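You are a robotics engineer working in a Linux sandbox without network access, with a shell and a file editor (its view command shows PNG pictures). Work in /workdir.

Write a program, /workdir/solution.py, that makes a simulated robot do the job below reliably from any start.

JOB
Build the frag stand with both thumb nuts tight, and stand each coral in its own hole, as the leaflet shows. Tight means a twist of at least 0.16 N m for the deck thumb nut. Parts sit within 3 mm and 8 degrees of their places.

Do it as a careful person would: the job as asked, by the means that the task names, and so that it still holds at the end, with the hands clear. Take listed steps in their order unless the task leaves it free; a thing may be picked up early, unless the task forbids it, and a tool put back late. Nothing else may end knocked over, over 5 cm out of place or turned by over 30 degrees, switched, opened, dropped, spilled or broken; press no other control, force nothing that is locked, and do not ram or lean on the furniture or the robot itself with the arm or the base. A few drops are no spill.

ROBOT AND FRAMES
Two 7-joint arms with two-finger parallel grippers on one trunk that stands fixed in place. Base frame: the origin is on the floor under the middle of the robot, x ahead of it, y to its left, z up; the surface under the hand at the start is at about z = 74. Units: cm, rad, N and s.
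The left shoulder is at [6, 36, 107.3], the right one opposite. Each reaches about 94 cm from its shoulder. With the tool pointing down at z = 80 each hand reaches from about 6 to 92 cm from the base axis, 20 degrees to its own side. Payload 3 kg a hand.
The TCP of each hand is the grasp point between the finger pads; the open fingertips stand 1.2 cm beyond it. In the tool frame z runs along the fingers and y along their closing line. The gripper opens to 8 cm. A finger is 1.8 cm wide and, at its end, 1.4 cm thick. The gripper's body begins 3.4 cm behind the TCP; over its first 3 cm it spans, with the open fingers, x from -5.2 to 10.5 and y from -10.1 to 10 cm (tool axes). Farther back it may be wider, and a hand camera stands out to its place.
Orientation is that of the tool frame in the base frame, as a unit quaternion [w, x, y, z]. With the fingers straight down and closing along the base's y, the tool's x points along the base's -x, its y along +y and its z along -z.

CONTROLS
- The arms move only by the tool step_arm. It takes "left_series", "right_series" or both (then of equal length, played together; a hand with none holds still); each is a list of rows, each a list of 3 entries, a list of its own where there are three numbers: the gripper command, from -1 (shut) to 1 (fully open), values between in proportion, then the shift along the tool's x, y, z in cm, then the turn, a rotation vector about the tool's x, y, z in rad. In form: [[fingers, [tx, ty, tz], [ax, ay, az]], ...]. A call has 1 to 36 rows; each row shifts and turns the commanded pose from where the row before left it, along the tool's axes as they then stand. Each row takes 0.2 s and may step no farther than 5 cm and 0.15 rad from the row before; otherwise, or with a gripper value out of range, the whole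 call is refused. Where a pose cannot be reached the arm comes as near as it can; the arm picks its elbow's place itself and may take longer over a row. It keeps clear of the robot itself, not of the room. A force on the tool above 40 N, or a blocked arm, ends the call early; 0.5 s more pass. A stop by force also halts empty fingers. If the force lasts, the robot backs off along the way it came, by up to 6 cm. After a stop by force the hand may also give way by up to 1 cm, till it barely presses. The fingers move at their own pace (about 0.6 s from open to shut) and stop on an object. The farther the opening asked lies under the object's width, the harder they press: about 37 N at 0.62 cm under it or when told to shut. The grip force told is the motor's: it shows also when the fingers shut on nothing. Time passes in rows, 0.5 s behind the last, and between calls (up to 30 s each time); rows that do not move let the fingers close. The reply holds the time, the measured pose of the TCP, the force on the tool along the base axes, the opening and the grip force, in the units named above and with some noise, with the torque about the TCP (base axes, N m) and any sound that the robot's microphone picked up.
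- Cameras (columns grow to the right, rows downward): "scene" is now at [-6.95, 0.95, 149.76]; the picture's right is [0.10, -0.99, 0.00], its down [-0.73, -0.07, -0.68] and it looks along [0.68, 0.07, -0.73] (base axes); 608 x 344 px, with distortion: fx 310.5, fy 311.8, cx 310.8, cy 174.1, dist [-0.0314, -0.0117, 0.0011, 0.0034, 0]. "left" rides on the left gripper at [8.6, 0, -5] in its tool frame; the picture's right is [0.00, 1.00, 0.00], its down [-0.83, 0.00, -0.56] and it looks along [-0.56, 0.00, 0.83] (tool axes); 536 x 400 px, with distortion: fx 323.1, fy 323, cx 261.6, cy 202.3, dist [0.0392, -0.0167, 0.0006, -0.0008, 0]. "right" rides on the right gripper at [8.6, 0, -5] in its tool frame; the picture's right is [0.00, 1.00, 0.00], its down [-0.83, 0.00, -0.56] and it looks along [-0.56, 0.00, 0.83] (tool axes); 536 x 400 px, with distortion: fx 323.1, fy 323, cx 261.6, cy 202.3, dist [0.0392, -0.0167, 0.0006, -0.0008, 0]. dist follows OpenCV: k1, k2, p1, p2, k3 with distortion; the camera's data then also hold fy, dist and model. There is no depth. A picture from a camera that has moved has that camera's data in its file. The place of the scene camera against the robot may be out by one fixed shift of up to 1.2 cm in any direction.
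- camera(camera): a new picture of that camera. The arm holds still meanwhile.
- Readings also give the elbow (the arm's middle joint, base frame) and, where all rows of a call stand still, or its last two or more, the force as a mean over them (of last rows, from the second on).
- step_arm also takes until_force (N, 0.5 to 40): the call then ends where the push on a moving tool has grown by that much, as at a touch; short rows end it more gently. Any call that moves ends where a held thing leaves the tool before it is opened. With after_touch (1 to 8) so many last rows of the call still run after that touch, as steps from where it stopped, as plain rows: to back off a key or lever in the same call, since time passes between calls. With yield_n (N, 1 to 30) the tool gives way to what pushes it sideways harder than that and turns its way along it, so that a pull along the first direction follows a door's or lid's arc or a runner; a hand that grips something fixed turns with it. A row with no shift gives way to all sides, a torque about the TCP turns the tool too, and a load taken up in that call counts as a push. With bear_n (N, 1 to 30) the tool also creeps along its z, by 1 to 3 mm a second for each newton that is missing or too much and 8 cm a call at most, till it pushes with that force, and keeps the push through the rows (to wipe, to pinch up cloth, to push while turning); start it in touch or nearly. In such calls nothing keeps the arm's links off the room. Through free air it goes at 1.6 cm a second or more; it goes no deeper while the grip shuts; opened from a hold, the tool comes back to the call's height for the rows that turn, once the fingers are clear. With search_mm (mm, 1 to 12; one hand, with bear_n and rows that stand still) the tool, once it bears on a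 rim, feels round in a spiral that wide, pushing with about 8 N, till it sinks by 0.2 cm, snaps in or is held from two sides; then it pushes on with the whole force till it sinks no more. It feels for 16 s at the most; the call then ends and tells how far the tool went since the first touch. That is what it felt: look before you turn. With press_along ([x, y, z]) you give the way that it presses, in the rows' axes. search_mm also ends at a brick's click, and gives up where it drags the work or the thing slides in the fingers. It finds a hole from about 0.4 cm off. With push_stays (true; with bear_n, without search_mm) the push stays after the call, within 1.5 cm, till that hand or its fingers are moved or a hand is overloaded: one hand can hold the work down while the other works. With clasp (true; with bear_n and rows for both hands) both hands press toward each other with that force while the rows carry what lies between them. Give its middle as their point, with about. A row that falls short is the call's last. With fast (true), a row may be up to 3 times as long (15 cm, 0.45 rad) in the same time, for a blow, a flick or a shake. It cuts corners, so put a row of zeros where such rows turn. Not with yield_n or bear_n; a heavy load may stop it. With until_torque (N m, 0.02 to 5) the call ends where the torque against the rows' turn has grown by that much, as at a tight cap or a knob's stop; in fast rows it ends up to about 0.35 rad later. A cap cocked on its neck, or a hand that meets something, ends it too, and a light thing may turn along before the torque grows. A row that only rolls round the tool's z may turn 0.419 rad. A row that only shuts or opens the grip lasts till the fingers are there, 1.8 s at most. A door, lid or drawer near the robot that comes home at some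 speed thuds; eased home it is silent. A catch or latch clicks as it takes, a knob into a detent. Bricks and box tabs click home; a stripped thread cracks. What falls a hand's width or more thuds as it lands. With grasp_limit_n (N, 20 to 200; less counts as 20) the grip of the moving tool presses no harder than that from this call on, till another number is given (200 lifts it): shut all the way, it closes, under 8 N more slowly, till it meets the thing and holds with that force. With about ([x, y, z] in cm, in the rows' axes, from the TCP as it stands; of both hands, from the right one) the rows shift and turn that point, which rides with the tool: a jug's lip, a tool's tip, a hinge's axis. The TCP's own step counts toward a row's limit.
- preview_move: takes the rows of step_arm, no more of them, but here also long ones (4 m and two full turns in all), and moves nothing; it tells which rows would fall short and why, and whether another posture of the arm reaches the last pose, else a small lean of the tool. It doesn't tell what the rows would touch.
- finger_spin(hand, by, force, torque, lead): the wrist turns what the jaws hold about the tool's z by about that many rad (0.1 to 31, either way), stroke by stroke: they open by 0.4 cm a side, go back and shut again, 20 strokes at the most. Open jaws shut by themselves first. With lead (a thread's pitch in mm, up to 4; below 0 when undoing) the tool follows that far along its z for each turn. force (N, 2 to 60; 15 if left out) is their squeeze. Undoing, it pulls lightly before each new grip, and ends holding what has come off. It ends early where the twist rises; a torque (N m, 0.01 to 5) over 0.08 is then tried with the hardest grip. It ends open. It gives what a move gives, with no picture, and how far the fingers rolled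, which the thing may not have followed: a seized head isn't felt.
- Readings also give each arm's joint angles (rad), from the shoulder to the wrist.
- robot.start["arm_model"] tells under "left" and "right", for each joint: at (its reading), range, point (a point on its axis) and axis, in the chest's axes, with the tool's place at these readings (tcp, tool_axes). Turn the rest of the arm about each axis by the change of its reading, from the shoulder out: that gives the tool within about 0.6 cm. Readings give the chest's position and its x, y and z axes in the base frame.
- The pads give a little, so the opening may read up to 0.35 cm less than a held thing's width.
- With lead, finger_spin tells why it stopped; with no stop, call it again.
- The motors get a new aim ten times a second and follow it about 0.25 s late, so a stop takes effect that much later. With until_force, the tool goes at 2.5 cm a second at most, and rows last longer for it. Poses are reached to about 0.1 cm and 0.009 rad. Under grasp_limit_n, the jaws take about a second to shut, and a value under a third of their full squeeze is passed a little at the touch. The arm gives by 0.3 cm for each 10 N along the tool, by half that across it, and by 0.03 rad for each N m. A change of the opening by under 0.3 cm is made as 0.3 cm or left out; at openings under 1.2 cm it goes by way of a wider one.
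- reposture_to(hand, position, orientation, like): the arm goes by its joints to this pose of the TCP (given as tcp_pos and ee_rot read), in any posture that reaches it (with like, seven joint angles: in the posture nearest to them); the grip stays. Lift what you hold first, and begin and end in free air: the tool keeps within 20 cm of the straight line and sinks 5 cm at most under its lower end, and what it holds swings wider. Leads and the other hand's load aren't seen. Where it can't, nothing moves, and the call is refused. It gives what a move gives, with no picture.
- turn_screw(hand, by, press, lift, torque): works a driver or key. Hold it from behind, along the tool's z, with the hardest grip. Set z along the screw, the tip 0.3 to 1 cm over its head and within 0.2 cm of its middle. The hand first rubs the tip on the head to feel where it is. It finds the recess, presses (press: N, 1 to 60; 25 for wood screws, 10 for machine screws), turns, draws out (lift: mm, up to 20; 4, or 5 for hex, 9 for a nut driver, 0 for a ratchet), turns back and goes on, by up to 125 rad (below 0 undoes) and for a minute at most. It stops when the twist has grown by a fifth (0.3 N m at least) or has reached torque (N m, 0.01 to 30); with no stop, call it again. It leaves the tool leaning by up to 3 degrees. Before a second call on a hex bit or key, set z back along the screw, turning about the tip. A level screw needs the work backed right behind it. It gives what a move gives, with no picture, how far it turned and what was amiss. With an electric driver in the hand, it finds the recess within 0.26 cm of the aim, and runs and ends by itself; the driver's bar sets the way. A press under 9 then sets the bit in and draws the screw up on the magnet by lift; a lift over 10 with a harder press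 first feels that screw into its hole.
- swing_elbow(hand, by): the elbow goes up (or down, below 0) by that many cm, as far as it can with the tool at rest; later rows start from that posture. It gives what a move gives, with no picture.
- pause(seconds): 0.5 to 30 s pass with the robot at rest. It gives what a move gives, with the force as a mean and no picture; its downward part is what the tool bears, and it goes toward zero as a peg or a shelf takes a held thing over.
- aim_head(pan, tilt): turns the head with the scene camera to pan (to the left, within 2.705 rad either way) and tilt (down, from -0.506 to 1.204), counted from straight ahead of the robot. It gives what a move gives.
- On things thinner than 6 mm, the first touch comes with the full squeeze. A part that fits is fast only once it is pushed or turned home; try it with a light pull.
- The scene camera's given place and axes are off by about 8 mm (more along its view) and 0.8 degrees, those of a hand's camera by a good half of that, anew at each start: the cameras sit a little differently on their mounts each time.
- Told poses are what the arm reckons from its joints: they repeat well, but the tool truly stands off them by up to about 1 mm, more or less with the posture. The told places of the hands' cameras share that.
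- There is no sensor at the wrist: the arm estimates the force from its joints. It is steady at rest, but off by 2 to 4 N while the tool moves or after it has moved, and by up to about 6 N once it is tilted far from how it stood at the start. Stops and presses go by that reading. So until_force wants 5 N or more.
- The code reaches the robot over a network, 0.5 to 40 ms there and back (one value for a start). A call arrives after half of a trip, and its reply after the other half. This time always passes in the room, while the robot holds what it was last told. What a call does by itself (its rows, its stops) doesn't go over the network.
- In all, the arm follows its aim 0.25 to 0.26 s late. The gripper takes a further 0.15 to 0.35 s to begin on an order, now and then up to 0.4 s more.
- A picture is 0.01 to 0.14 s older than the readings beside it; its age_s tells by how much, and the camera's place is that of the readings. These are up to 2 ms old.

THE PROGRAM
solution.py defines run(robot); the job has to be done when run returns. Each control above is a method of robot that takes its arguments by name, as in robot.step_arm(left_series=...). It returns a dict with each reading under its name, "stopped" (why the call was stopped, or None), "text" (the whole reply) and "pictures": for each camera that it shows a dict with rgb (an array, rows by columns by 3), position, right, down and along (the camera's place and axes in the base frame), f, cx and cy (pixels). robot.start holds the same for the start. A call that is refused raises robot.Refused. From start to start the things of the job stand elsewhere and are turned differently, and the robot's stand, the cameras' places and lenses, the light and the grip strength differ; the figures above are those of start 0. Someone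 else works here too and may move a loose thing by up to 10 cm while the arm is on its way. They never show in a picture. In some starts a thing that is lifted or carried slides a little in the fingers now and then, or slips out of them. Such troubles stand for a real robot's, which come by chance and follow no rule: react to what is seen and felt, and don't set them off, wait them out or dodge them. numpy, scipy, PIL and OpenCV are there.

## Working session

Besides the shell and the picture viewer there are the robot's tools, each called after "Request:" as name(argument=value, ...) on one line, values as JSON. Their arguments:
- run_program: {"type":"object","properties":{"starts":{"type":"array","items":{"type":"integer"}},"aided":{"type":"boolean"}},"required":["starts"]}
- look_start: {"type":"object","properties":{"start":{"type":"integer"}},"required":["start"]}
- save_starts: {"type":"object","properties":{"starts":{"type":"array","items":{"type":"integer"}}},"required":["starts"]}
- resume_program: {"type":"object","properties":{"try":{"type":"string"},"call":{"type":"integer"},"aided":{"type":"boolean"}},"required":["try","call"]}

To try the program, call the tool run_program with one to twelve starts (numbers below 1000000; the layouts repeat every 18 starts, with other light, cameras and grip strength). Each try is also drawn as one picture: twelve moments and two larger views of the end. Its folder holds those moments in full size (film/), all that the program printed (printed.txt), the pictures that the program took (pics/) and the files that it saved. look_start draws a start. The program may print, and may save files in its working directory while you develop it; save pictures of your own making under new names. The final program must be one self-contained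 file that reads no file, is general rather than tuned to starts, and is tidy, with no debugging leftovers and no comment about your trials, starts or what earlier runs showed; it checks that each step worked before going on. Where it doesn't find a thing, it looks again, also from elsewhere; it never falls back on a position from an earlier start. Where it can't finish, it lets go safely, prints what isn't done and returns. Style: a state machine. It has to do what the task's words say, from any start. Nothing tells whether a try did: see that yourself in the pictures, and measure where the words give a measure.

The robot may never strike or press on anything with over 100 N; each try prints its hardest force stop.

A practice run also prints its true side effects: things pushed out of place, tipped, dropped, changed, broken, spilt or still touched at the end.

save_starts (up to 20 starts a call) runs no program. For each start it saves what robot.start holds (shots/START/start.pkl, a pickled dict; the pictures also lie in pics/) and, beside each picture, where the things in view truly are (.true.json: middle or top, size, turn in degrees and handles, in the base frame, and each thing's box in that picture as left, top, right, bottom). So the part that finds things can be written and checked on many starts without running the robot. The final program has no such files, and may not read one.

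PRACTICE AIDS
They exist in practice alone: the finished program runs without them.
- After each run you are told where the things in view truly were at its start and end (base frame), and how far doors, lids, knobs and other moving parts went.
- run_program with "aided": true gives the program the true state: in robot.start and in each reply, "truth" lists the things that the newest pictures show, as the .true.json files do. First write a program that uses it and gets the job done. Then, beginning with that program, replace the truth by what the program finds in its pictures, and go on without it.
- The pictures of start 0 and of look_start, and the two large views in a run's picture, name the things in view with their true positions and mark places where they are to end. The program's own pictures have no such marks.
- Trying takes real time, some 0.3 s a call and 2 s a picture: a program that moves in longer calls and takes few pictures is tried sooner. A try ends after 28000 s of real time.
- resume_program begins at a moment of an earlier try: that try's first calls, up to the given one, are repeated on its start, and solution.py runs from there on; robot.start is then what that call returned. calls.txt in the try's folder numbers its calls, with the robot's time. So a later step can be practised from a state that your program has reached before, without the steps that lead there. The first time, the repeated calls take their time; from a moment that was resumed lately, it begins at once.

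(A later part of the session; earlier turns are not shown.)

Request:
run_program(starts=[236,237,238,239,240,241,242,243,244,245,246,247])

```text
start 236: the program ran to its end; ended at 918 s after 660 calls; force stops 0; side effects: none; picture: runs/071_start236/film.png
truly, at the start (base frame, cm): frag stand base middle [69.0, -5.6, 78.3], turned -96.0 degrees; upper deck middle [53.9, -5.9, 76.2], turned -97.0 degrees; deck spacer middle [60.3, -1.8, 76.0], turned -13.0 degrees; deck spacer middle [57.7, -23.2, 76.0], turned -38.0 degrees; purple branch coral middle [80.6, -7.6, 77.3], turned 36.0 degrees; green branch coral middle [81.9, -37.4, 77.3], turned 36.0 degrees; pink branch coral middle [83.3, -0.1, 77.3], turned -109.0 degrees; blue branch coral middle [51.5, -47.4, 77.3], turned 46.0 degrees; yellow branch coral middle [65.4, -26.4, 77.3], turned -80.0 degrees; red dome coral middle [57.9, 16.6, 76.2], turned 157.0 degrees; green polyp coral middle [46.1, -33.3, 76.1], turned 10.0 degrees; teal dome coral middle [83.9, 13.1, 76.2], turned -117.0 degrees; orange polyp coral middle [65.9, 32.1, 76.1], turned 90.0 degrees; yellow dome coral middle [78.3, -23.5, 76.2], turned -87.0 degrees; purple polyp coral middle [48.7, -1.5, 76.1], turned 89.0 degrees; deck thumb nut middle [59.7, 27.1, 74.8], turned 136.0 degrees
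truly, at the end (base frame, cm): frag stand base middle [69.1, -5.6, 78.3], turned -98.0 degrees; upper deck middle [72.3, -6.0, 81.4], turned -97.0 degrees; deck spacer middle [74.1, 7.4, 79.0], turned -2.0 degrees; deck spacer middle [70.6, -19.3, 79.0], turned -40.0 degrees; purple branch coral middle [73.5, 3.2, 83.5], turned 37.0 degrees; green branch coral middle [72.8, -1.4, 83.5], turned 76.0 degrees; pink branch coral middle [72.3, -5.9, 83.5], turned -128.0 degrees; blue branch coral middle [71.7, -10.6, 83.5], turned 105.0 degrees; yellow branch coral middle [71.2, -15.2, 83.5], turned -71.0 degrees; red dome coral middle [66.9, 6.9, 77.6], turned 157.0 degrees; green polyp coral middle [66.3, 2.2, 77.5], turned 18.0 degrees; teal dome coral middle [65.6, -2.6, 77.6], turned -99.0 degrees; orange polyp coral middle [65.0, -7.4, 77.5], turned 51.0 degrees; yellow dome coral middle [64.4, -12.3, 77.6], turned -156.0 degrees; purple polyp coral middle [63.9, -17.0, 77.5], turned 99.0 degrees; deck thumb nut middle [74.1, 7.4, 82.6], turned 107.0 degrees
take: the black spacer is not where it was
The stand is built and every coral stands in its hole.

start 237: the program ran to its end; ended at 1033 s after 719 calls; force stops 0; side effects: none; picture: runs/071_start237/film.png
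truly, at the start (base frame, cm): frag stand base middle [60.3, 2.9, 78.3], turned -88.0 degrees; upper deck middle [49.9, 4.5, 76.2], turned -88.0 degrees; deck spacer middle [79.4, 21.2, 76.0], turned 97.0 degrees; deck spacer middle [44.0, 1.9, 76.0], turned 140.0 degrees; purple branch coral middle [48.9, -21.5, 77.3], turned 136.0 degrees; green branch coral middle [71.3, -6.9, 77.3], turned 33.0 degrees; pink branch coral middle [66.0, 42.0, 77.3], turned -143.0 degrees; blue branch coral middle [78.3, -1.3, 77.3], turned -112.0 degrees; yellow branch coral middle [79.2, -25.7, 77.3], turned 42.0 degrees; red dome coral middle [50.8, 27.3, 76.2], turned 179.0 degrees; green polyp coral middle [79.6, -7.7, 76.1], turned -48.0 degrees; teal dome coral middle [70.8, 5.9, 76.2], turned -67.0 degrees; orange polyp coral middle [43.6, 18.0, 76.1], turned -7.0 degrees; yellow dome coral middle [58.4, -32.9, 76.2], turned -81.0 degrees; purple polyp coral middle [86.7, 36.2, 76.1], turned 21.0 degrees; deck thumb nut middle [51.4, 33.8, 74.8], turned 118.0 degrees
truly, at the end (base frame, cm): frag stand base middle [58.7, 3.5, 78.3], turned -85.0 degrees; upper deck middle [62.0, 3.7, 81.4], turned -85.0 degrees; deck spacer middle [60.8, 17.2, 79.0], turned 79.0 degrees; deck spacer middle [63.0, -9.6, 79.0], turned 144.0 degrees; purple branch coral middle [61.2, 12.9, 83.5], turned -171.0 degrees; green branch coral middle [61.7, 8.2, 83.5], turned -12.0 degrees; pink branch coral middle [62.0, 3.7, 83.5], turned -179.0 degrees; blue branch coral middle [62.5, -0.9, 83.5], turned 11.0 degrees; yellow branch coral middle [62.7, -5.5, 83.5], turned 105.0 degrees; red dome coral middle [53.9, 15.2, 77.6], turned 168.0 degrees; green polyp coral middle [54.3, 10.4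, 77.5], turned -27.0 degrees; teal dome coral middle [54.8, 5.7, 77.6], turned -166.0 degrees; orange polyp coral middle [55.1, 0.9, 77.5], turned 32.0 degrees; yellow dome coral middle [55.5, -4.1, 77.6], turned -61.0 degrees; purple polyp coral middle [55.9, -8.8, 77.5], turned 72.0 degrees; deck thumb nut middle [60.9, 17.2, 82.6], turned 70.0 degrees
approach: the teal dome coral is not where it was
The stand is built and every coral stands in its hole.

start 238: the program ran to its end; ended at 818 s after 603 calls; force stops 0; side effects: none; picture: runs/071_start238/film.png
truly, at the start (base frame, cm): frag stand base middle [68.7, -2.8, 78.3], turned -86.0 degrees; upper deck middle [51.1, -5.4, 76.2], turned -88.0 degrees; deck spacer middle [48.3, 33.3, 76.0], turned -106.0 degrees; deck spacer middle [56.8, -33.4, 76.0], turned 77.0 degrees; purple branch coral middle [57.2, -38.2, 77.3], turned 76.0 degrees; green branch coral middle [86.0, -39.2, 77.3], turned 135.0 degrees; pink branch coral middle [54.8, 27.2, 77.3], turned -95.0 degrees; blue branch coral middle [74.4, -21.0, 77.3], turned -63.0 degrees; yellow branch coral middle [80.7, -10.6, 77.3], turned 41.0 degrees; red dome coral middle [79.8, 26.3, 76.2], turned -135.0 degrees; green polyp coral middle [86.8, -26.5, 76.1], turned 120.0 degrees; teal dome coral middle [75.7, 34.0, 76.2], turned -47.0 degrees; orange polyp coral middle [57.6, 12.1, 76.1], turned 51.0 degrees; yellow dome coral middle [55.2, -24.4, 76.2], turned 75.0 degrees; purple polyp coral middle [81.4, 12.2, 76.1], turned 141.0 degrees; deck thumb nut middle [62.4, 38.9, 74.8], turned -60.0 degrees
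truly, at the end (base frame, cm): frag stand base middle [68.4, -3.4, 78.3], turned -84.0 degrees; upper deck middle [71.7, -3.0, 81.4], turned -84.0 degrees; deck spacer middle [70.2, 10.4, 79.0], turned -124.0 degrees; deck spacer middle [73.0, -16.5, 79.0], turned 90.0 degrees; purple branch coral middle [70.7, 6.0, 83.5], turned 118.0 degrees; green branch coral middle [71.1, 1.5, 83.5], turned -174.0 degrees; pink branch coral middle [71.7, -3.0, 83.5], turned -143.0 degrees; blue branch coral middle [72.3, -7.7, 83.5], turned -31.0 degrees; yellow branch coral middle [72.8, -12.3, 83.5], turned -28.0 degrees; red dome coral middle [63.4, 8.2, 77.6], turned -135.0 degrees; green polyp coral middle [64.0, 3.4, 77.5], turned 140.0 degrees; teal dome coral middle [64.5, -1.4, 77.6], turned -57.0 degrees; orange polyp coral middle [64.9, -6.1, 77.5], turned 39.0 degrees; yellow dome coral middle [65.4, -11.0, 77.6], turned 86.0 degrees; purple polyp coral middle [65.9, -15.8, 77.5], turned -150.0 degrees; deck thumb nut middle [70.3, 10.4, 82.6], turned -117.0 degrees
The stand is built and every coral stands in its hole.

start 239: the program ran to its end; ended at 819 s after 614 calls; force stops 1, the hardest at 40 N; side effects: none; picture: runs/071_start239/film.png
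truly, at the start (base frame, cm): frag stand base middle [53.6, 3.0, 78.3], turned -88.0 degrees; upper deck middle [41.1, -5.1, 76.2], turned -86.0 degrees; deck spacer middle [43.2, 28.6, 76.0], turned 126.0 degrees; deck spacer middle [69.0, -3.8, 76.0], turned -179.0 degrees; purple branch coral middle [59.2, -36.2, 77.3], turned 127.0 degrees; green branch coral middle [69.0, -23.7, 77.3], turned 101.0 degrees; pink branch coral middle [68.2, 37.3, 77.3], turned -150.0 degrees; blue branch coral middle [66.1, -16.4, 77.3], turned 131.0 degrees; yellow branch coral middle [42.1, -29.7, 77.3], turned -133.0 degrees; red dome coral middle [65.8, 1.5, 76.2], turned 175.0 degrees; green polyp coral middle [71.1, -40.4, 76.1], turned -15.0 degrees; teal dome coral middle [70.0, 10.5, 76.2], turned -55.0 degrees; orange polyp coral middle [40.6, 23.0, 76.1], turned 99.0 degrees; yellow dome coral middle [71.5, -10.9, 76.2], turned -173.0 degrees; purple polyp coral middle [45.4, 38.3, 76.1], turned -80.0 degrees; deck thumb nut middle [74.3, 29.2, 74.8], turned -58.0 degrees
truly, at the end (base frame, cm): frag stand base middle [53.7, 2.8, 78.3], turned -88.0 degrees; upper deck middle [57.1, 2.9, 81.4], turned -88.0 degrees; deck spacer middle [56.5, 16.4, 79.0], turned 115.0 degrees; deck spacer middle [57.5, -10.6, 79.0], turned 171.0 degrees; purple branch coral middle [56.7, 12.1, 83.5], turned -153.0 degrees; green branch coral middle [56.8, 7.4, 83.5], turned -159.0 degrees; pink branch coral middle [57.1, 3.0, 83.5], turned 171.0 degrees; blue branch coral middle [57.2, -1.7, 83.5], turned 140.0 degrees; yellow branch coral middle [57.3, -6.4, 83.5], turned -113.0 degrees; red dome coral middle [49.5, 14.8, 77.6], turned -25.0 degrees; green polyp coral middle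 [49.7, 10.0, 77.5], turned 54.0 degrees; teal dome coral middle [49.9, 5.1, 77.6], turned -4.0 degrees; orange polyp coral middle [50.0, 0.4, 77.5], turned 76.0 degrees; yellow dome coral middle [50.2, -4.4, 77.6], turned -173.0 degrees; purple polyp coral middle [50.4, -9.3, 77.5], turned -20.0 degrees; deck thumb nut middle [56.5, 16.5, 82.6], turned -80.0 degrees
approach: the blue nut is not where it was
The stand is built and every coral stands in its hole.

start 240: the program ran to its end; ended at 782 s after 572 calls; force stops 0; side effects: none; picture: runs/071_start240/film.png
truly, at the start (base frame, cm): frag stand base middle [67.4, -4.1, 78.3], turned -94.0 degrees; upper deck middle [50.4, 2.0, 76.2], turned -90.0 degrees; deck spacer middle [58.1, 3.6, 76.0], turned 56.0 degrees; deck spacer middle [58.2, -42.5, 76.0], turned 75.0 degrees; purple branch coral middle [53.4, -32.4, 77.3], turned 91.0 degrees; green branch coral middle [79.0, -12.1, 77.3], turned -127.0 degrees; pink branch coral middle [81.0, 8.8, 77.3], turned -107.0 degrees; blue branch coral middle [53.4, -22.7, 77.3], turned 99.0 degrees; yellow branch coral middle [65.1, -22.2, 77.3], turned 89.0 degrees; red dome coral middle [80.4, 17.4, 76.2], turned -115.0 degrees; green polyp coral middle [78.4, -22.2, 76.1], turned -75.0 degrees; teal dome coral middle [84.2, 23.1, 76.2], turned -83.0 degrees; orange polyp coral middle [63.7, 34.6, 76.1], turned -125.0 degrees; yellow dome coral middle [80.1, -32.4, 76.2], turned 125.0 degrees; purple polyp coral middle [73.4, 13.9, 76.1], turned -81.0 degrees; deck thumb nut middle [54.3, 30.5, 74.8], turned -118.0 degrees
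truly, at the end (base frame, cm): frag stand base middle [67.0, -4.2, 78.3], turned -94.0 degrees; upper deck middle [70.3, -4.4, 81.4], turned -94.0 degrees; deck spacer middle [71.2, 9.0, 79.0], turned 57.0 degrees; deck spacer middle [69.4, -17.8, 79.0], turned 104.0 degrees; purple branch coral middle [70.9, 4.8, 83.5], turned 71.0 degrees; green branch coral middle [70.6, 0.1, 83.5], turned 174.0 degrees; pink branch coral middle [70.4, -4.4, 83.5], turned -86.0 degrees; blue branch coral middle [70.0, -9.0, 83.5], turned 139.0 degrees; yellow branch coral middle [69.8, -13.4, 83.5], turned 109.0 degrees; red dome coral middle [64.0, 8.1, 77.6], turned -124.0 degrees; green polyp coral middle [63.7, 3.3, 77.5], turned -85.0 degrees; teal dome coral middle [63.5, -1.5, 77.6], turned -42.0 degrees; orange polyp coral middle [63.1, -6.3, 77.5], turned -165.0 degrees; yellow dome coral middle [62.8, -11.1, 77.6], turned 145.0 degrees; purple polyp coral middle [62.5, -16.0, 77.5], turned 59.0 degrees; deck thumb nut middle [71.2, 9.0, 82.6], turned -169.0 degrees
The stand is built and every coral stands in its hole.

start 241: the program ran to its end; ended at 758 s after 557 calls; force stops 0; side effects: none; picture: runs/071_start241/film.png
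truly, at the start (base frame, cm): frag stand base middle [66.4, -15.5, 78.3], turned -94.0 degrees; upper deck middle [50.6, -18.8, 76.2], turned -96.0 degrees; deck spacer middle [47.2, 15.6, 76.0], turned -48.0 degrees; deck spacer middle [58.4, -59.0, 76.0], turned -5.0 degrees; purple branch coral middle [49.5, -41.3, 77.3], turned 81.0 degrees; green branch coral middle [50.3, -55.4, 77.3], turned 50.0 degrees; pink branch coral middle [53.7, 2.0, 77.3], turned 112.0 degrees; blue branch coral middle [74.6, -31.0, 77.3], turned 79.0 degrees; yellow branch coral middle [54.3, -49.2, 77.3], turned -7.0 degrees; red dome coral middle [65.3, 3.3, 76.2], turned 2.0 degrees; green polyp coral middle [67.9, -51.6, 76.1], turned 74.0 degrees; teal dome coral middle [54.2, 14.2, 76.2], turned -130.0 degrees; orange polyp coral middle [51.5, 23.9, 76.1], turned -72.0 degrees; yellow dome coral middle [76.5, -47.5, 76.2], turned -54.0 degrees; purple polyp coral middle [81.6, -2.5, 76.1], turned 67.0 degrees; deck thumb nut middle [65.9, 25.0, 74.8], turned -37.0 degrees
truly, at the end (base frame, cm): frag stand base middle [66.3, -15.3, 78.3], turned -94.0 degrees; upper deck middle [69.7, -15.5, 81.4], turned -94.0 degrees; deck spacer middle [70.6, -2.1, 79.0], turned -58.0 degrees; deck spacer middle [68.6, -29.0, 79.0], turned 24.0 degrees; purple branch coral middle [70.3, -6.3, 83.5], turned 141.0 degrees; green branch coral middle [69.9, -10.9, 83.5], turned 120.0 degrees; pink branch coral middle [69.7, -15.6, 83.5], turned 102.0 degrees; blue branch coral middle [69.4, -20.0, 83.5], turned 59.0 degrees; yellow branch coral middle [69.1, -24.6, 83.5], turned 3.0 degrees; red dome coral middle [63.4, -3.1, 77.6], turned 72.0 degrees; green polyp coral middle [63.1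, -7.8, 77.5], turned 113.0 degrees; teal dome coral middle [62.7, -12.7, 77.6], turned -81.0 degrees; orange polyp coral middle [62.5, -17.5, 77.5], turned -102.0 degrees; yellow dome coral middle [62.0, -22.1, 77.6], turned -23.0 degrees; purple polyp coral middle [61.8, -27.0, 77.5], turned 57.0 degrees; deck thumb nut middle [70.6, -2.1, 82.6], turned -87.0 degrees
The stand is built and every coral stands in its hole.

start 242: the program ran to its end; ended at 1260 s after 850 calls; force stops 1, the hardest at 40 N; side effects: none; picture: runs/071_start242/film.png
truly, at the start (base frame, cm): frag stand base middle [66.1, -1.8, 78.3], turned -89.0 degrees; upper deck middle [54.3, -5.1, 76.2], turned -86.0 degrees; deck spacer middle [46.7, 15.8, 76.0], turned -143.0 degrees; deck spacer middle [55.8, -41.9, 76.0], turned -100.0 degrees; purple branch coral middle [46.3, -22.0, 77.3], turned 120.0 degrees; green branch coral middle [53.1, -31.0, 77.3], turned 167.0 degrees; pink branch coral middle [53.3, 29.5, 77.3], turned 47.0 degrees; blue branch coral middle [77.5, -14.5, 77.3], turned -173.0 degrees; yellow branch coral middle [52.3, -25.1, 77.3], turned 56.0 degrees; red dome coral middle [67.2, 15.0, 75.5], turned -132.0 degrees; green polyp coral middle [64.0, -38.9, 76.1], turned -39.0 degrees; teal dome coral middle [76.5, 33.6, 76.2], turned 31.0 degrees; orange polyp coral middle [76.4, -0.4, 76.1], turned 93.0 degrees; yellow dome coral middle [46.9, -15.7, 76.2], turned -1.0 degrees; purple polyp coral middle [68.5, 40.0, 76.1], turned -64.0 degrees; deck thumb nut middle [47.5, 33.7, 74.8], turned 116.0 degrees
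truly, at the end (base frame, cm): frag stand base middle [65.9, -1.7, 78.3], turned -89.0 degrees; upper deck middle [69.3, -1.6, 81.4], turned -89.0 degrees; deck spacer middle [69.0, 11.9, 79.0], turned -133.0 degrees; deck spacer middle [69.6, -15.1, 79.0], turned -79.0 degrees; purple branch coral middle [69.1, 7.6, 83.5], turned 130.0 degrees; green branch coral middle [69.1, 3.0, 83.5], turned -173.0 degrees; pink branch coral middle [69.3, -1.5, 83.5], turned 17.0 degrees; blue branch coral middle [69.3, -6.1, 83.5], turned 167.0 degrees; yellow branch coral middle [69.5, -10.7, 83.5], turned 57.0 degrees; red dome coral middle [61.9, 10.3, 77.6], turned 176.0 degrees; green polyp coral middle [62.0, 5.5, 77.5], turned -10.0 degrees; teal dome coral middle [62.1, 0.7, 77.6], turned 51.0 degrees; orange polyp coral middle [62.3, -4.1, 77.5], turned 52.0 degrees; yellow dome coral middle [62.3, -9.0, 77.6], turned 29.0 degrees; purple polyp coral middle [62.6, -13.8, 77.5], turned -45.0 degrees; deck thumb nut middle [68.9, 11.9, 82.6], turned 88.0 degrees
lift: the left arm did not get there: stopped in row 2 (left hand): the held thing left the tool; the commanded pose is now the measured one
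lift: the left arm did not get there: stopped in row 1 (left hand): the held thing left the tool; the commanded pose is now the measured one
The stand is built and every coral stands in its hole.

start 243: the program ran to its end; ended at 845 s after 610 calls; force stops 0; side effects: none; picture: runs/071_start243/film.png
truly, at the start (base frame, cm): frag stand base middle [61.5, 11.7, 78.3], turned -85.0 degrees; upper deck middle [49.6, 10.6, 76.2], turned -84.0 degrees; deck spacer middle [78.4, 6.2, 76.0], turned -155.0 degrees; deck spacer middle [44.5, 7.2, 76.0], turned -5.0 degrees; purple branch coral middle [47.3, -19.1, 77.3], turned 20.0 degrees; green branch coral middle [73.1, 7.6, 77.3], turned -69.0 degrees; pink branch coral middle [76.3, 27.5, 77.3], turned 46.0 degrees; blue branch coral middle [74.6, -4.5, 77.3], turned -15.0 degrees; yellow branch coral middle [70.6, -25.0, 77.3], turned 72.0 degrees; red dome coral middle [48.7, 38.7, 76.2], turned -105.0 degrees; green polyp coral middle [54.5, -14.4, 76.1], turned -121.0 degrees; teal dome coral middle [79.6, 16.3, 76.2], turned 77.0 degrees; orange polyp coral middle [49.3, 47.0, 76.1], turned 25.0 degrees; yellow dome coral middle [92.0, -15.3, 76.2], turned -57.0 degrees; purple polyp coral middle [57.4, 52.5, 76.1], turned 83.0 degrees; deck thumb nut middle [42.5, 29.2, 74.8], turned 110.0 degrees
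truly, at the end (base frame, cm): frag stand base middle [60.8, 11.9, 78.3], turned -88.0 degrees; upper deck middle [64.1, 12.1, 81.4], turned -88.0 degrees; deck spacer middle [64.6, -1.5, 79.0], turned -168.0 degrees; deck spacer middle [63.8, 25.5, 79.0], turned 22.0 degrees; purple branch coral middle [63.8, 21.2, 83.5], turned 79.0 degrees; green branch coral middle [63.9, 16.6, 83.5], turned -108.0 degrees; pink branch coral middle [64.1, 12.1, 83.5], turned 6.0 degrees; blue branch coral middle [64.3, 7.5, 83.5], turned -24.0 degrees; yellow branch coral middle [64.4, 2.9, 83.5], turned 123.0 degrees; red dome coral middle [56.7, 23.8, 77.6], turned -104.0 degrees; green polyp coral middle [56.8, 19.1, 77.5], turned -107.0 degrees; teal dome coral middle [57.1, 14.2, 77.6], turned 68.0 degrees; orange polyp coral middle [57.2, 9.4, 77.5], turned -25.0 degrees; yellow dome coral middle [57.4, 4.7, 77.6], turned -68.0 degrees; purple polyp coral middle [57.4, -0.3, 77.5], turned 133.0 degrees; deck thumb nut middle [63.7, 25.5, 82.6], turned 117.0 degrees
The stand is built and every coral stands in its hole.

start 244: the program ran to its end; ended at 1065 s after 733 calls; force stops 0; side effects: none; picture: runs/071_start244/film.png
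truly, at the start (base frame, cm): frag stand base middle [56.4, -3.0, 78.3], turned -93.0 degrees; upper deck middle [44.2, -3.8, 76.2], turned -92.0 degrees; deck spacer middle [37.4, 1.5, 76.0], turned 159.0 degrees; deck spacer middle [69.9, -17.9, 76.0], turned -138.0 degrees; purple branch coral middle [67.9, -39.5, 77.3], turned -91.0 degrees; green branch coral middle [66.7, -0.2, 77.3], turned -53.0 degrees; pink branch coral middle [74.4, 0.4, 77.3], turned -156.0 degrees; blue branch coral middle [62.7, -21.3, 77.3], turned -2.0 degrees; yellow branch coral middle [47.6, -40.4, 77.3], turned 57.0 degrees; red dome coral middle [65.9, 35.0, 76.2], turned 113.0 degrees; green polyp coral middle [69.9, -12.0, 76.1], turned 35.0 degrees; teal dome coral middle [44.8, 17.4, 76.2], turned -170.0 degrees; orange polyp coral middle [47.1, 34.5, 76.1], turned -141.0 degrees; yellow dome coral middle [40.5, -30.0, 76.2], turned -30.0 degrees; purple polyp coral middle [59.7, 13.9, 75.5], turned 28.0 degrees; deck thumb nut middle [44.4, 24.3, 74.8], turned 5.0 degrees
truly, at the end (base frame, cm): frag stand base middle [56.1, -3.7, 78.3], turned -94.0 degrees; upper deck middle [59.4, -3.8, 81.4], turned -94.0 degrees; deck spacer middle [60.2, 9.6, 79.0], turned 136.0 degrees; deck spacer middle [58.5, -17.4, 79.0], turned -139.0 degrees; purple branch coral middle [59.9, 5.3, 83.5], turned -31.0 degrees; green branch coral middle [59.6, 0.7, 83.5], turned -114.0 degrees; pink branch coral middle [59.3, -3.7, 83.5], turned -57.0 degrees; blue branch coral middle [59.1, -8.3, 83.5], turned 28.0 degrees; yellow branch coral middle [58.7, -13.0, 83.5], turned -143.0 degrees; red dome coral middle [53.3, 8.5, 77.6], turned 114.0 degrees; green polyp coral middle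 [52.9, 3.9, 77.5], turned -119.0 degrees; teal dome coral middle [52.5, -1.1, 77.6], turned -101.0 degrees; orange polyp coral middle [52.2, -5.8, 77.5], turned 179.0 degrees; yellow dome coral middle [51.9, -10.6, 77.6], turned -40.0 degrees; purple polyp coral middle [51.5, -15.4, 77.5], turned -177.0 degrees; deck thumb nut middle [60.3, 9.6, 82.6], turned -15.0 degrees
take: the blue nut is not where it was
The stand is built and every coral stands in its hole.

start 245: the program ran to its end; ended at 830 s after 602 calls; force stops 0; side effects: none; picture: runs/071_start245/film.png
truly, at the start (base frame, cm): frag stand base middle [56.8, -11.8, 78.3], turned -94.0 degrees; upper deck middle [42.7, -18.5, 76.2], turned -91.0 degrees; deck spacer middle [43.9, 14.5, 76.0], turned -41.0 degrees; deck spacer middle [64.5, -53.2, 76.0], turned -178.0 degrees; purple branch coral middle [40.8, -37.4, 77.3], turned -100.0 degrees; green branch coral middle [74.8, -19.4, 77.3], turned 78.0 degrees; pink branch coral middle [74.9, -9.9, 77.3], turned 6.0 degrees; blue branch coral middle [73.5, -40.3, 77.3], turned -85.0 degrees; yellow branch coral middle [44.6, -50.1, 77.3], turned -83.0 degrees; red dome coral middle [73.3, 5.9, 76.2], turned 121.0 degrees; green polyp coral middle [67.2, -25.6, 76.1], turned 75.0 degrees; teal dome coral middle [69.8, -14.6, 76.2], turned -87.0 degrees; orange polyp coral middle [47.4, 25.6, 76.1], turned -150.0 degrees; yellow dome coral middle [71.9, -53.7, 76.2], turned 21.0 degrees; purple polyp coral middle [46.9, 3.1, 76.1], turned -94.0 degrees; deck thumb nut middle [76.4, 23.2, 74.8], turned 161.0 degrees
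truly, at the end (base frame, cm): frag stand base middle [56.7, -11.8, 78.3], turned -95.0 degrees; upper deck middle [60.0, -12.0, 81.4], turned -95.0 degrees; deck spacer middle [61.2, 1.4, 79.0], turned -53.0 degrees; deck spacer middle [58.8, -25.5, 79.0], turned -152.0 degrees; purple branch coral middle [60.8, -3.0, 83.5], turned -71.0 degrees; green branch coral middle [60.3, -7.5, 83.5], turned -162.0 degrees; pink branch coral middle [59.9, -12.1, 83.5], turned 35.0 degrees; blue branch coral middle [59.6, -16.7, 83.5], turned -55.0 degrees; yellow branch coral middle [59.1, -21.3, 83.5], turned -43.0 degrees; red dome coral middle [54.0, 0.5, 77.6], turned 118.0 degrees; green polyp coral middle [53.6, -4.2, 77.5], turned -58.0 degrees; teal dome coral middle [53.1, -9.2, 77.6], turned 154.0 degrees; orange polyp coral middle [52.7, -13.9, 77.5], turned -129.0 degrees; yellow dome coral middle [52.3, -18.7, 77.6], turned 51.0 degrees; purple polyp coral middle [51.9, -23.5, 77.5], turned -93.0 degrees; deck thumb nut middle [61.2, 1.4, 82.6], turned 108.0 degrees
The stand is built and every coral stands in its hole.

start 246: the program ran to its end; ended at 996 s after 753 calls; force stops 0; side effects: none; picture: runs/071_start246/film.png
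truly, at the start (base frame, cm): frag stand base middle [63.6, 10.5, 78.3], turned -92.0 degrees; upper deck middle [48.7, 8.5, 76.2], turned -82.0 degrees; deck spacer middle [77.8, 15.2, 76.0], turned 97.0 degrees; deck spacer middle [58.8, -32.5, 76.0], turned -142.0 degrees; purple branch coral middle [63.9, -28.1, 75.4], turned -165.0 degrees; green branch coral middle [48.6, -32.5, 77.3], turned 130.0 degrees; pink branch coral middle [76.1, 3.9, 77.3], turned 11.0 degrees; blue branch coral middle [81.2, -16.7, 77.3], turned -94.0 degrees; yellow branch coral middle [69.9, -30.1, 77.3], turned 43.0 degrees; red dome coral middle [71.0, 53.2, 76.2], turned -155.0 degrees; green polyp coral middle [49.3, -12.6, 76.1], turned 10.0 degrees; teal dome coral middle [54.9, 44.7, 76.2], turned -164.0 degrees; orange polyp coral middle [76.0, 24.4, 76.1], turned -161.0 degrees; yellow dome coral middle [76.9, -5.8, 76.2], turned -93.0 degrees; purple polyp coral middle [51.9, 25.1, 76.1], turned 133.0 degrees; deck thumb nut middle [61.9, 46.1, 74.8], turned -17.0 degrees
truly, at the end (base frame, cm): frag stand base middle [63.4, 10.6, 78.3], turned -92.0 degrees; upper deck middle [66.6, 10.4, 81.4], turned -92.0 degrees; deck spacer middle [67.2, 23.9, 79.0], turned 111.0 degrees; deck spacer middle [66.1, -3.1, 79.0], turned -111.0 degrees; purple branch coral middle [67.0, 19.7, 83.5], turned -97.0 degrees; green branch coral middle [66.8, 15.0, 83.5], turned -170.0 degrees; pink branch coral middle [66.6, 10.5, 83.5], turned 71.0 degrees; blue branch coral middle [66.5, 5.7, 83.5], turned -54.0 degrees; yellow branch coral middle [66.3, 1.2, 83.5], turned 84.0 degrees; red dome coral middle [60.1, 22.7, 77.6], turned -165.0 degrees; green polyp coral middle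 [59.9, 17.9, 77.5], turned 35.0 degrees; teal dome coral middle [59.7, 13.1, 77.6], turned 136.0 degrees; orange polyp coral middle [59.5, 8.3, 77.5], turned -33.0 degrees; yellow dome coral middle [59.3, 3.4, 77.6], turned -163.0 degrees; purple polyp coral middle [59.2, -1.3, 77.5], turned 140.0 degrees; deck thumb nut middle [67.2, 23.9, 82.6], turned -64.0 degrees
take: the right hand does not hold the green polyp coral as it should
The stand is built and every coral stands in its hole.

start 247: the program ran to its end; ended at 937 s after 666 calls; force stops 0; side effects: none; picture: runs/071_start247/film.png
truly, at the start (base frame, cm): frag stand base middle [63.4, -2.4, 78.3], turned 94.0 degrees; upper deck middle [51.2, 0.4, 76.2], turned -83.0 degrees; deck spacer middle [71.2, 18.1, 76.0], turned 26.0 degrees; deck spacer middle [45.0, -0.4, 76.0], turned -102.0 degrees; purple branch coral middle [77.2, -15.6, 77.3], turned -17.0 degrees; green branch coral middle [52.3, -18.3, 77.3], turned -98.0 degrees; pink branch coral middle [51.9, 39.1, 77.3], turned -76.0 degrees; blue branch coral middle [80.3, -8.7, 77.3], turned 60.0 degrees; yellow branch coral middle [80.4, -35.4, 77.3], turned -19.0 degrees; red dome coral middle [64.4, 39.7, 76.2], turned 116.0 degrees; green polyp coral middle [77.0, 0.1, 76.1], turned 124.0 degrees; teal dome coral middle [48.2, 32.8, 76.2], turned -169.0 degrees; orange polyp coral middle [81.2, 39.0, 76.1], turned 104.0 degrees; yellow dome coral middle [51.2, -34.1, 76.2], turned -46.0 degrees; purple polyp coral middle [46.9, 26.0, 76.1], turned -177.0 degrees; deck thumb nut middle [77.6, 19.2, 74.8], turned 91.0 degrees
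truly, at the end (base frame, cm): frag stand base middle [62.7, -2.2, 78.3], turned 92.0 degrees; upper deck middle [59.4, -2.4, 81.4], turned -88.0 degrees; deck spacer middle [58.8, 11.2, 79.0], turned 5.0 degrees; deck spacer middle [60.0, -15.9, 79.0], turned -133.0 degrees; purple branch coral middle [59.9, -11.5, 83.5], turned -8.0 degrees; green branch coral middle [59.7, -7.1, 83.5], turned -59.0 degrees; pink branch coral middle [59.5, -2.3, 83.5], turned -117.0 degrees; blue branch coral middle [59.3, 2.2, 83.5], turned 98.0 degrees; yellow branch coral middle [59.2, 6.8, 83.5], turned 29.0 degrees; red dome coral middle [66.9, -14.0, 77.6], turned 5.0 degrees; green polyp coral middle [66.6, -9.3, 77.5], turned 35.0 degrees; teal dome coral middle [66.4, -4.5, 77.6], turned 162.0 degrees; orange polyp coral middle [66.4, 0.3, 77.5], turned 54.0 degrees; yellow dome coral middle [66.2, 5.1, 77.6], turned -73.0 degrees; purple polyp coral middle [65.9, 10.0, 77.5], turned 179.0 degrees; deck thumb nut middle [58.8, 11.2, 82.6], turned 61.0 degrees
lift: the left arm did not get there: stopped in row 2 (left hand): the held thing left the tool; the commanded pose is now the measured one
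carry: there is no room to set down the yellow dome coral
The stand is built and every coral stands in its hole.
```

```bash
cd /workdir; cmp solution.py tmp/clean_v3.py && echo same; wc -l solution.py; python tmp/ends.py 071; ls runs/071* | head -40; cat tmp/ends.py
```

```text
same
2544 solution.py
runs/071_start236:
calls.txt
film
film.png
pics
printed.txt
solution.py

runs/071_start237:
calls.txt
film
film.png
pics
printed.txt
solution.py

runs/071_start238:
calls.txt
film
film.png
pics
printed.txt
solution.py

runs/071_start239:
calls.txt
film
film.png
pics
printed.txt
solution.py

runs/071_start240:
calls.txt
film
film.png
pics
printed.txt
solution.py

import sys,glob,cv2,json,numpy as np
ims=[]
for d in sorted(glob.glob(f'/workdir/runs/{sys.argv[1]}_start*')):
    f=sorted(glob.glob(d+'/pics/*_right.png'))[-1]; im=cv2.imread(f)[::-1,::-1].copy()
    cv2.putText(im,d.split('start')[1],(5,20),0,.7,(0,0,255),2); ims.append(im)
while len(ims)%3: ims.append(np.zeros_like(ims[0]))
cv2.imwrite('/workdir/tmp/a.png',np.vstack([np.hstack(ims[i:i+3]) for i in range(0,len(ims),3)]))
```

View /workdir/tmp/a.png

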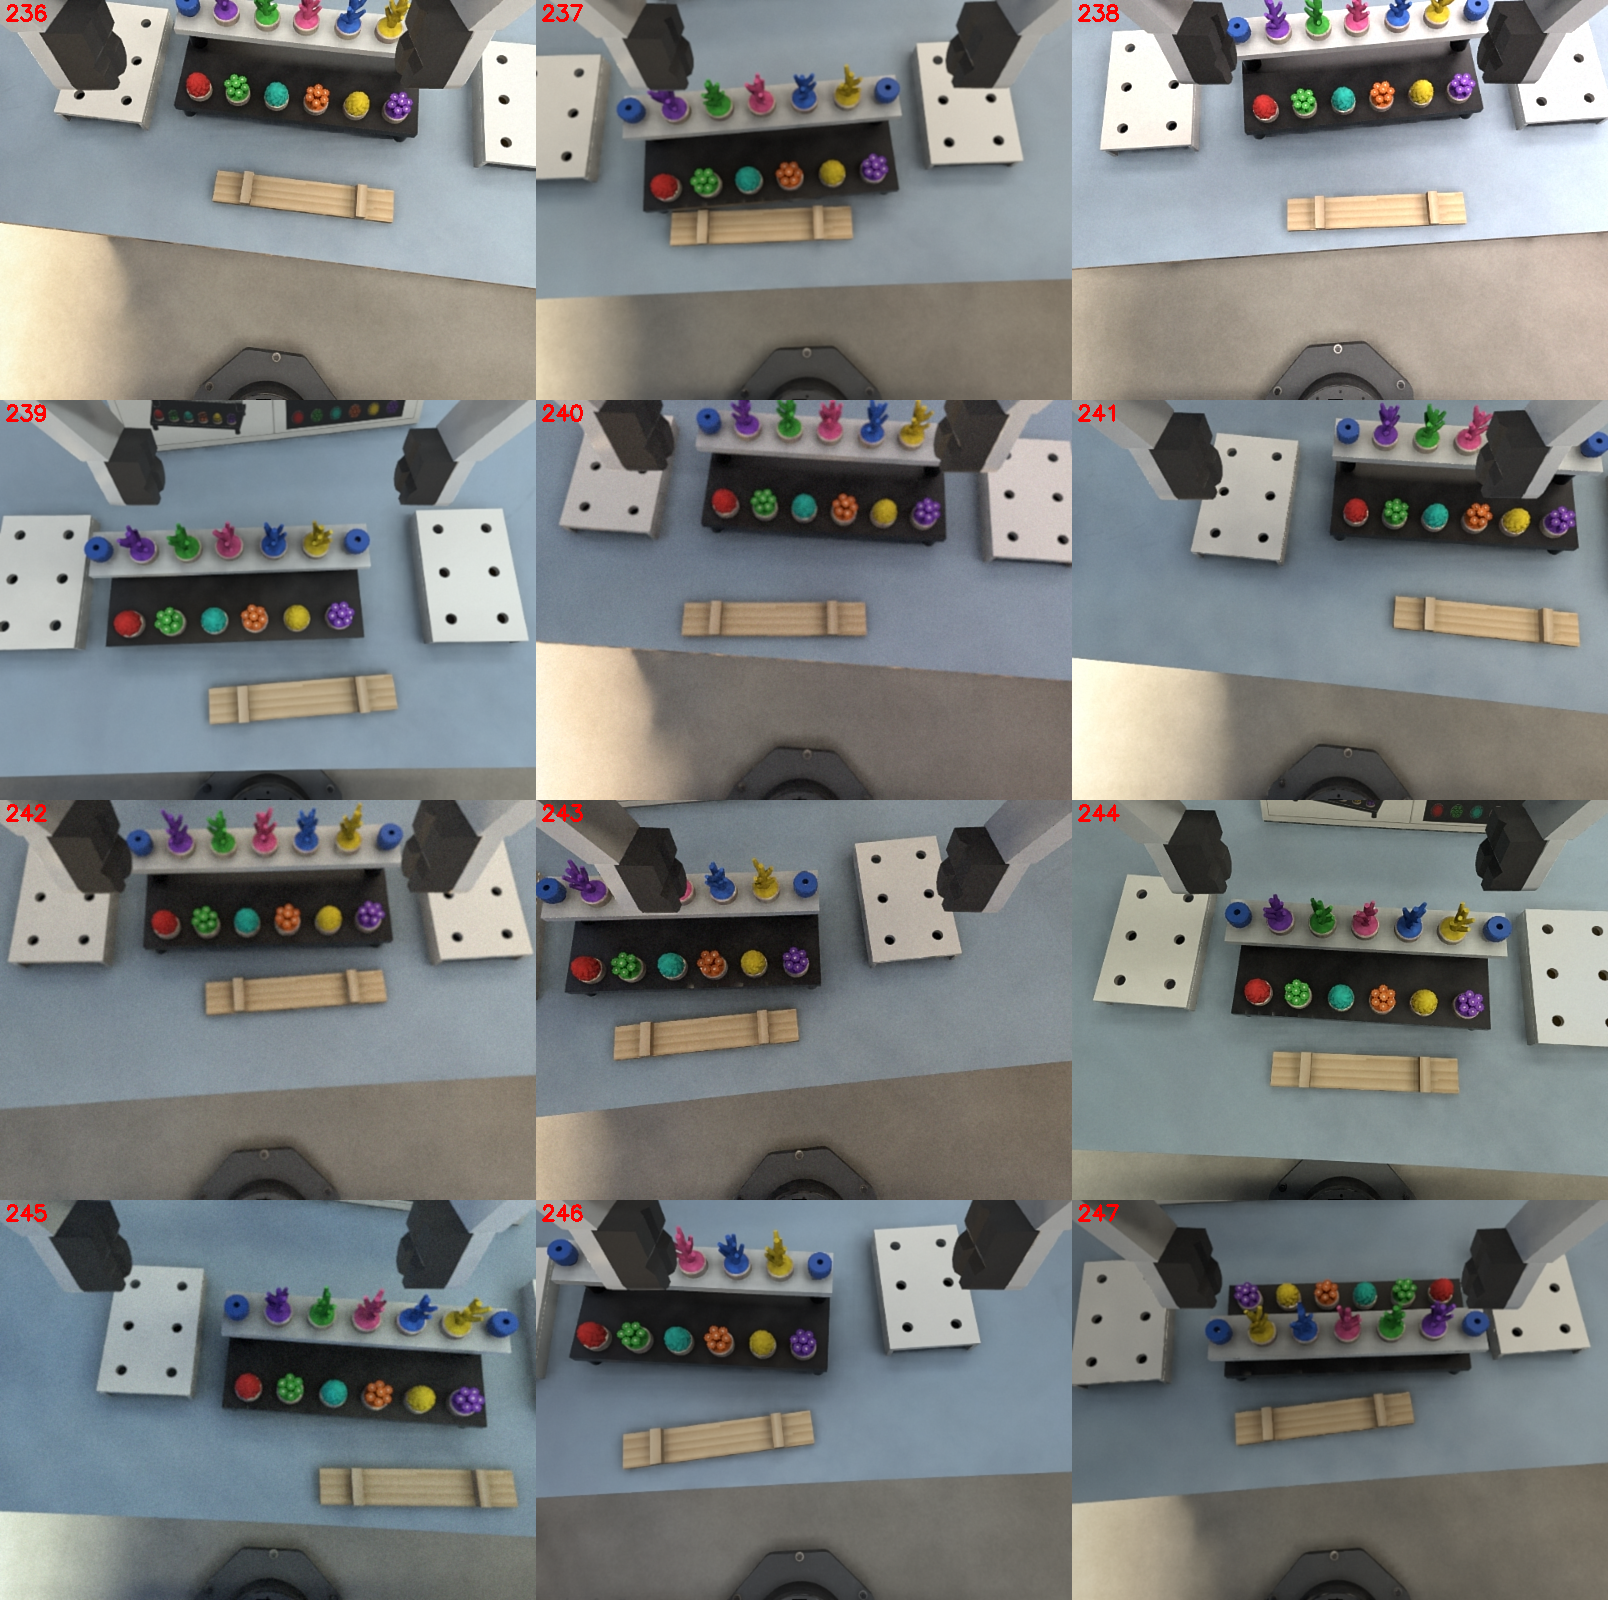

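```bash
cd /workdir; for d in runs/071_start*; do echo "== $d"; cmp $d/solution.py solution.py; cat $d/printed.txt | tail -12; done
```

```text
== runs/071_start236
take: the black spacer is not where it was
The stand is built and every coral stands in its hole.
== runs/071_start237
approach: the teal dome coral is not where it was
The stand is built and every coral stands in its hole.
== runs/071_start238
The stand is built and every coral stands in its hole.
== runs/071_start239
approach: the blue nut is not where it was
The stand is built and every coral stands in its hole.
== runs/071_start240
The stand is built and every coral stands in its hole.
== runs/071_start241
The stand is built and every coral stands in its hole.
== runs/071_start242
lift: the left arm did not get there: stopped in row 2 (left hand): the held thing left the tool; the commanded pose is now the measured one
lift: the left arm did not get there: stopped in row 1 (left hand): the held thing left the tool; the commanded pose is now the measured one
The stand is built and every coral stands in its hole.
== runs/071_start243
The stand is built and every coral stands in its hole.
== runs/071_start244
take: the blue nut is not where it was
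The stand is built and every coral stands in its hole.
== runs/071_start245
The stand is built and every coral stands in its hole.
== runs/071_start246
take: the right hand does not hold the green polyp coral as it should
The stand is built and every coral stands in its hole.
== runs/071_start247
lift: the left arm did not get there: stopped in row 2 (left hand): the held thing left the tool; the commanded pose is now the measured one
carry: there is no room to set down the yellow dome coral
The stand is built and every coral stands in its hole.
```

View /workdir/runs/071_start236/film.png

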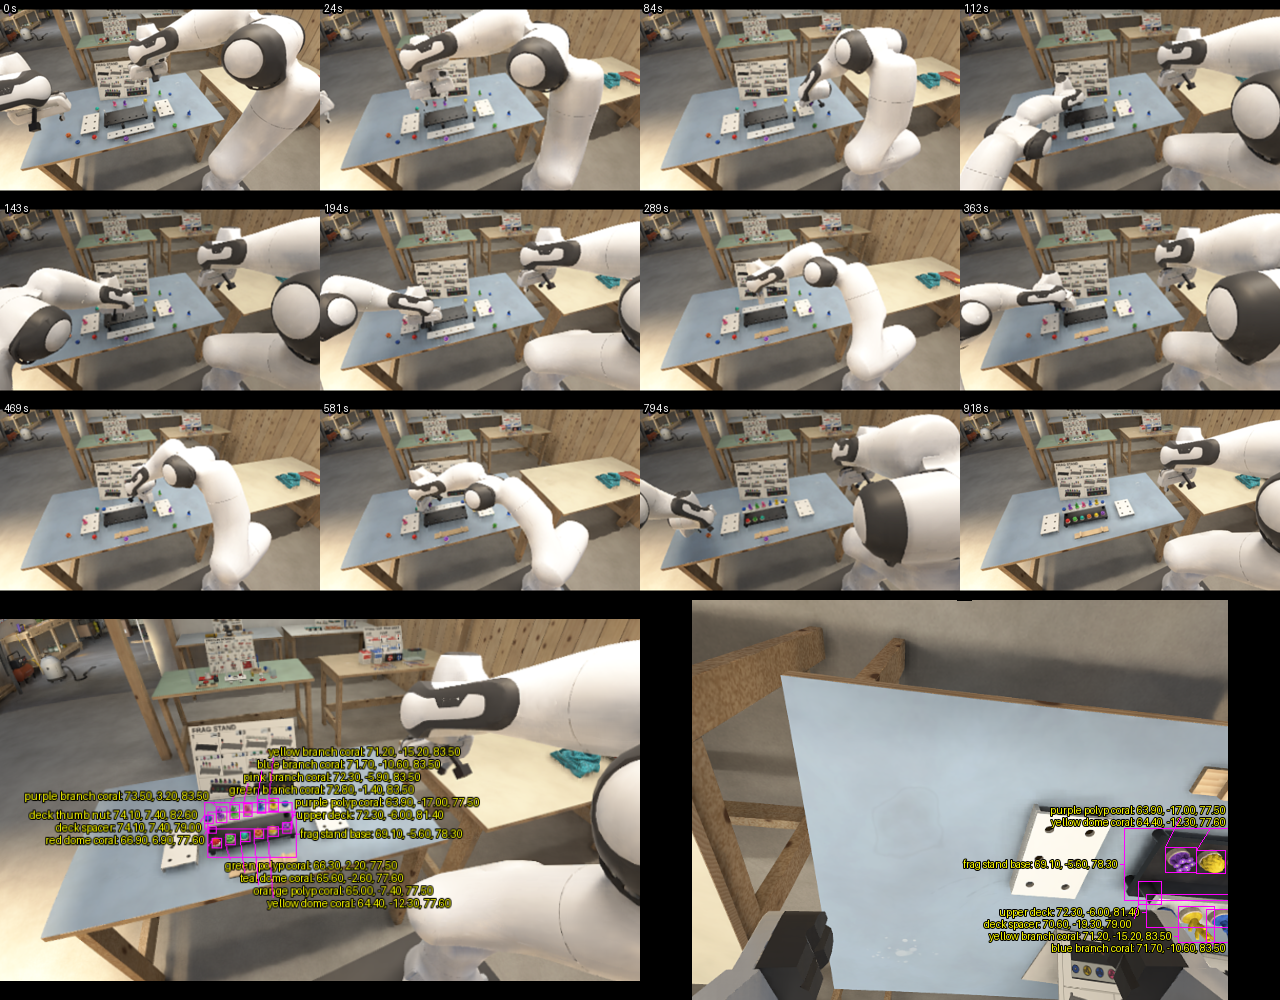

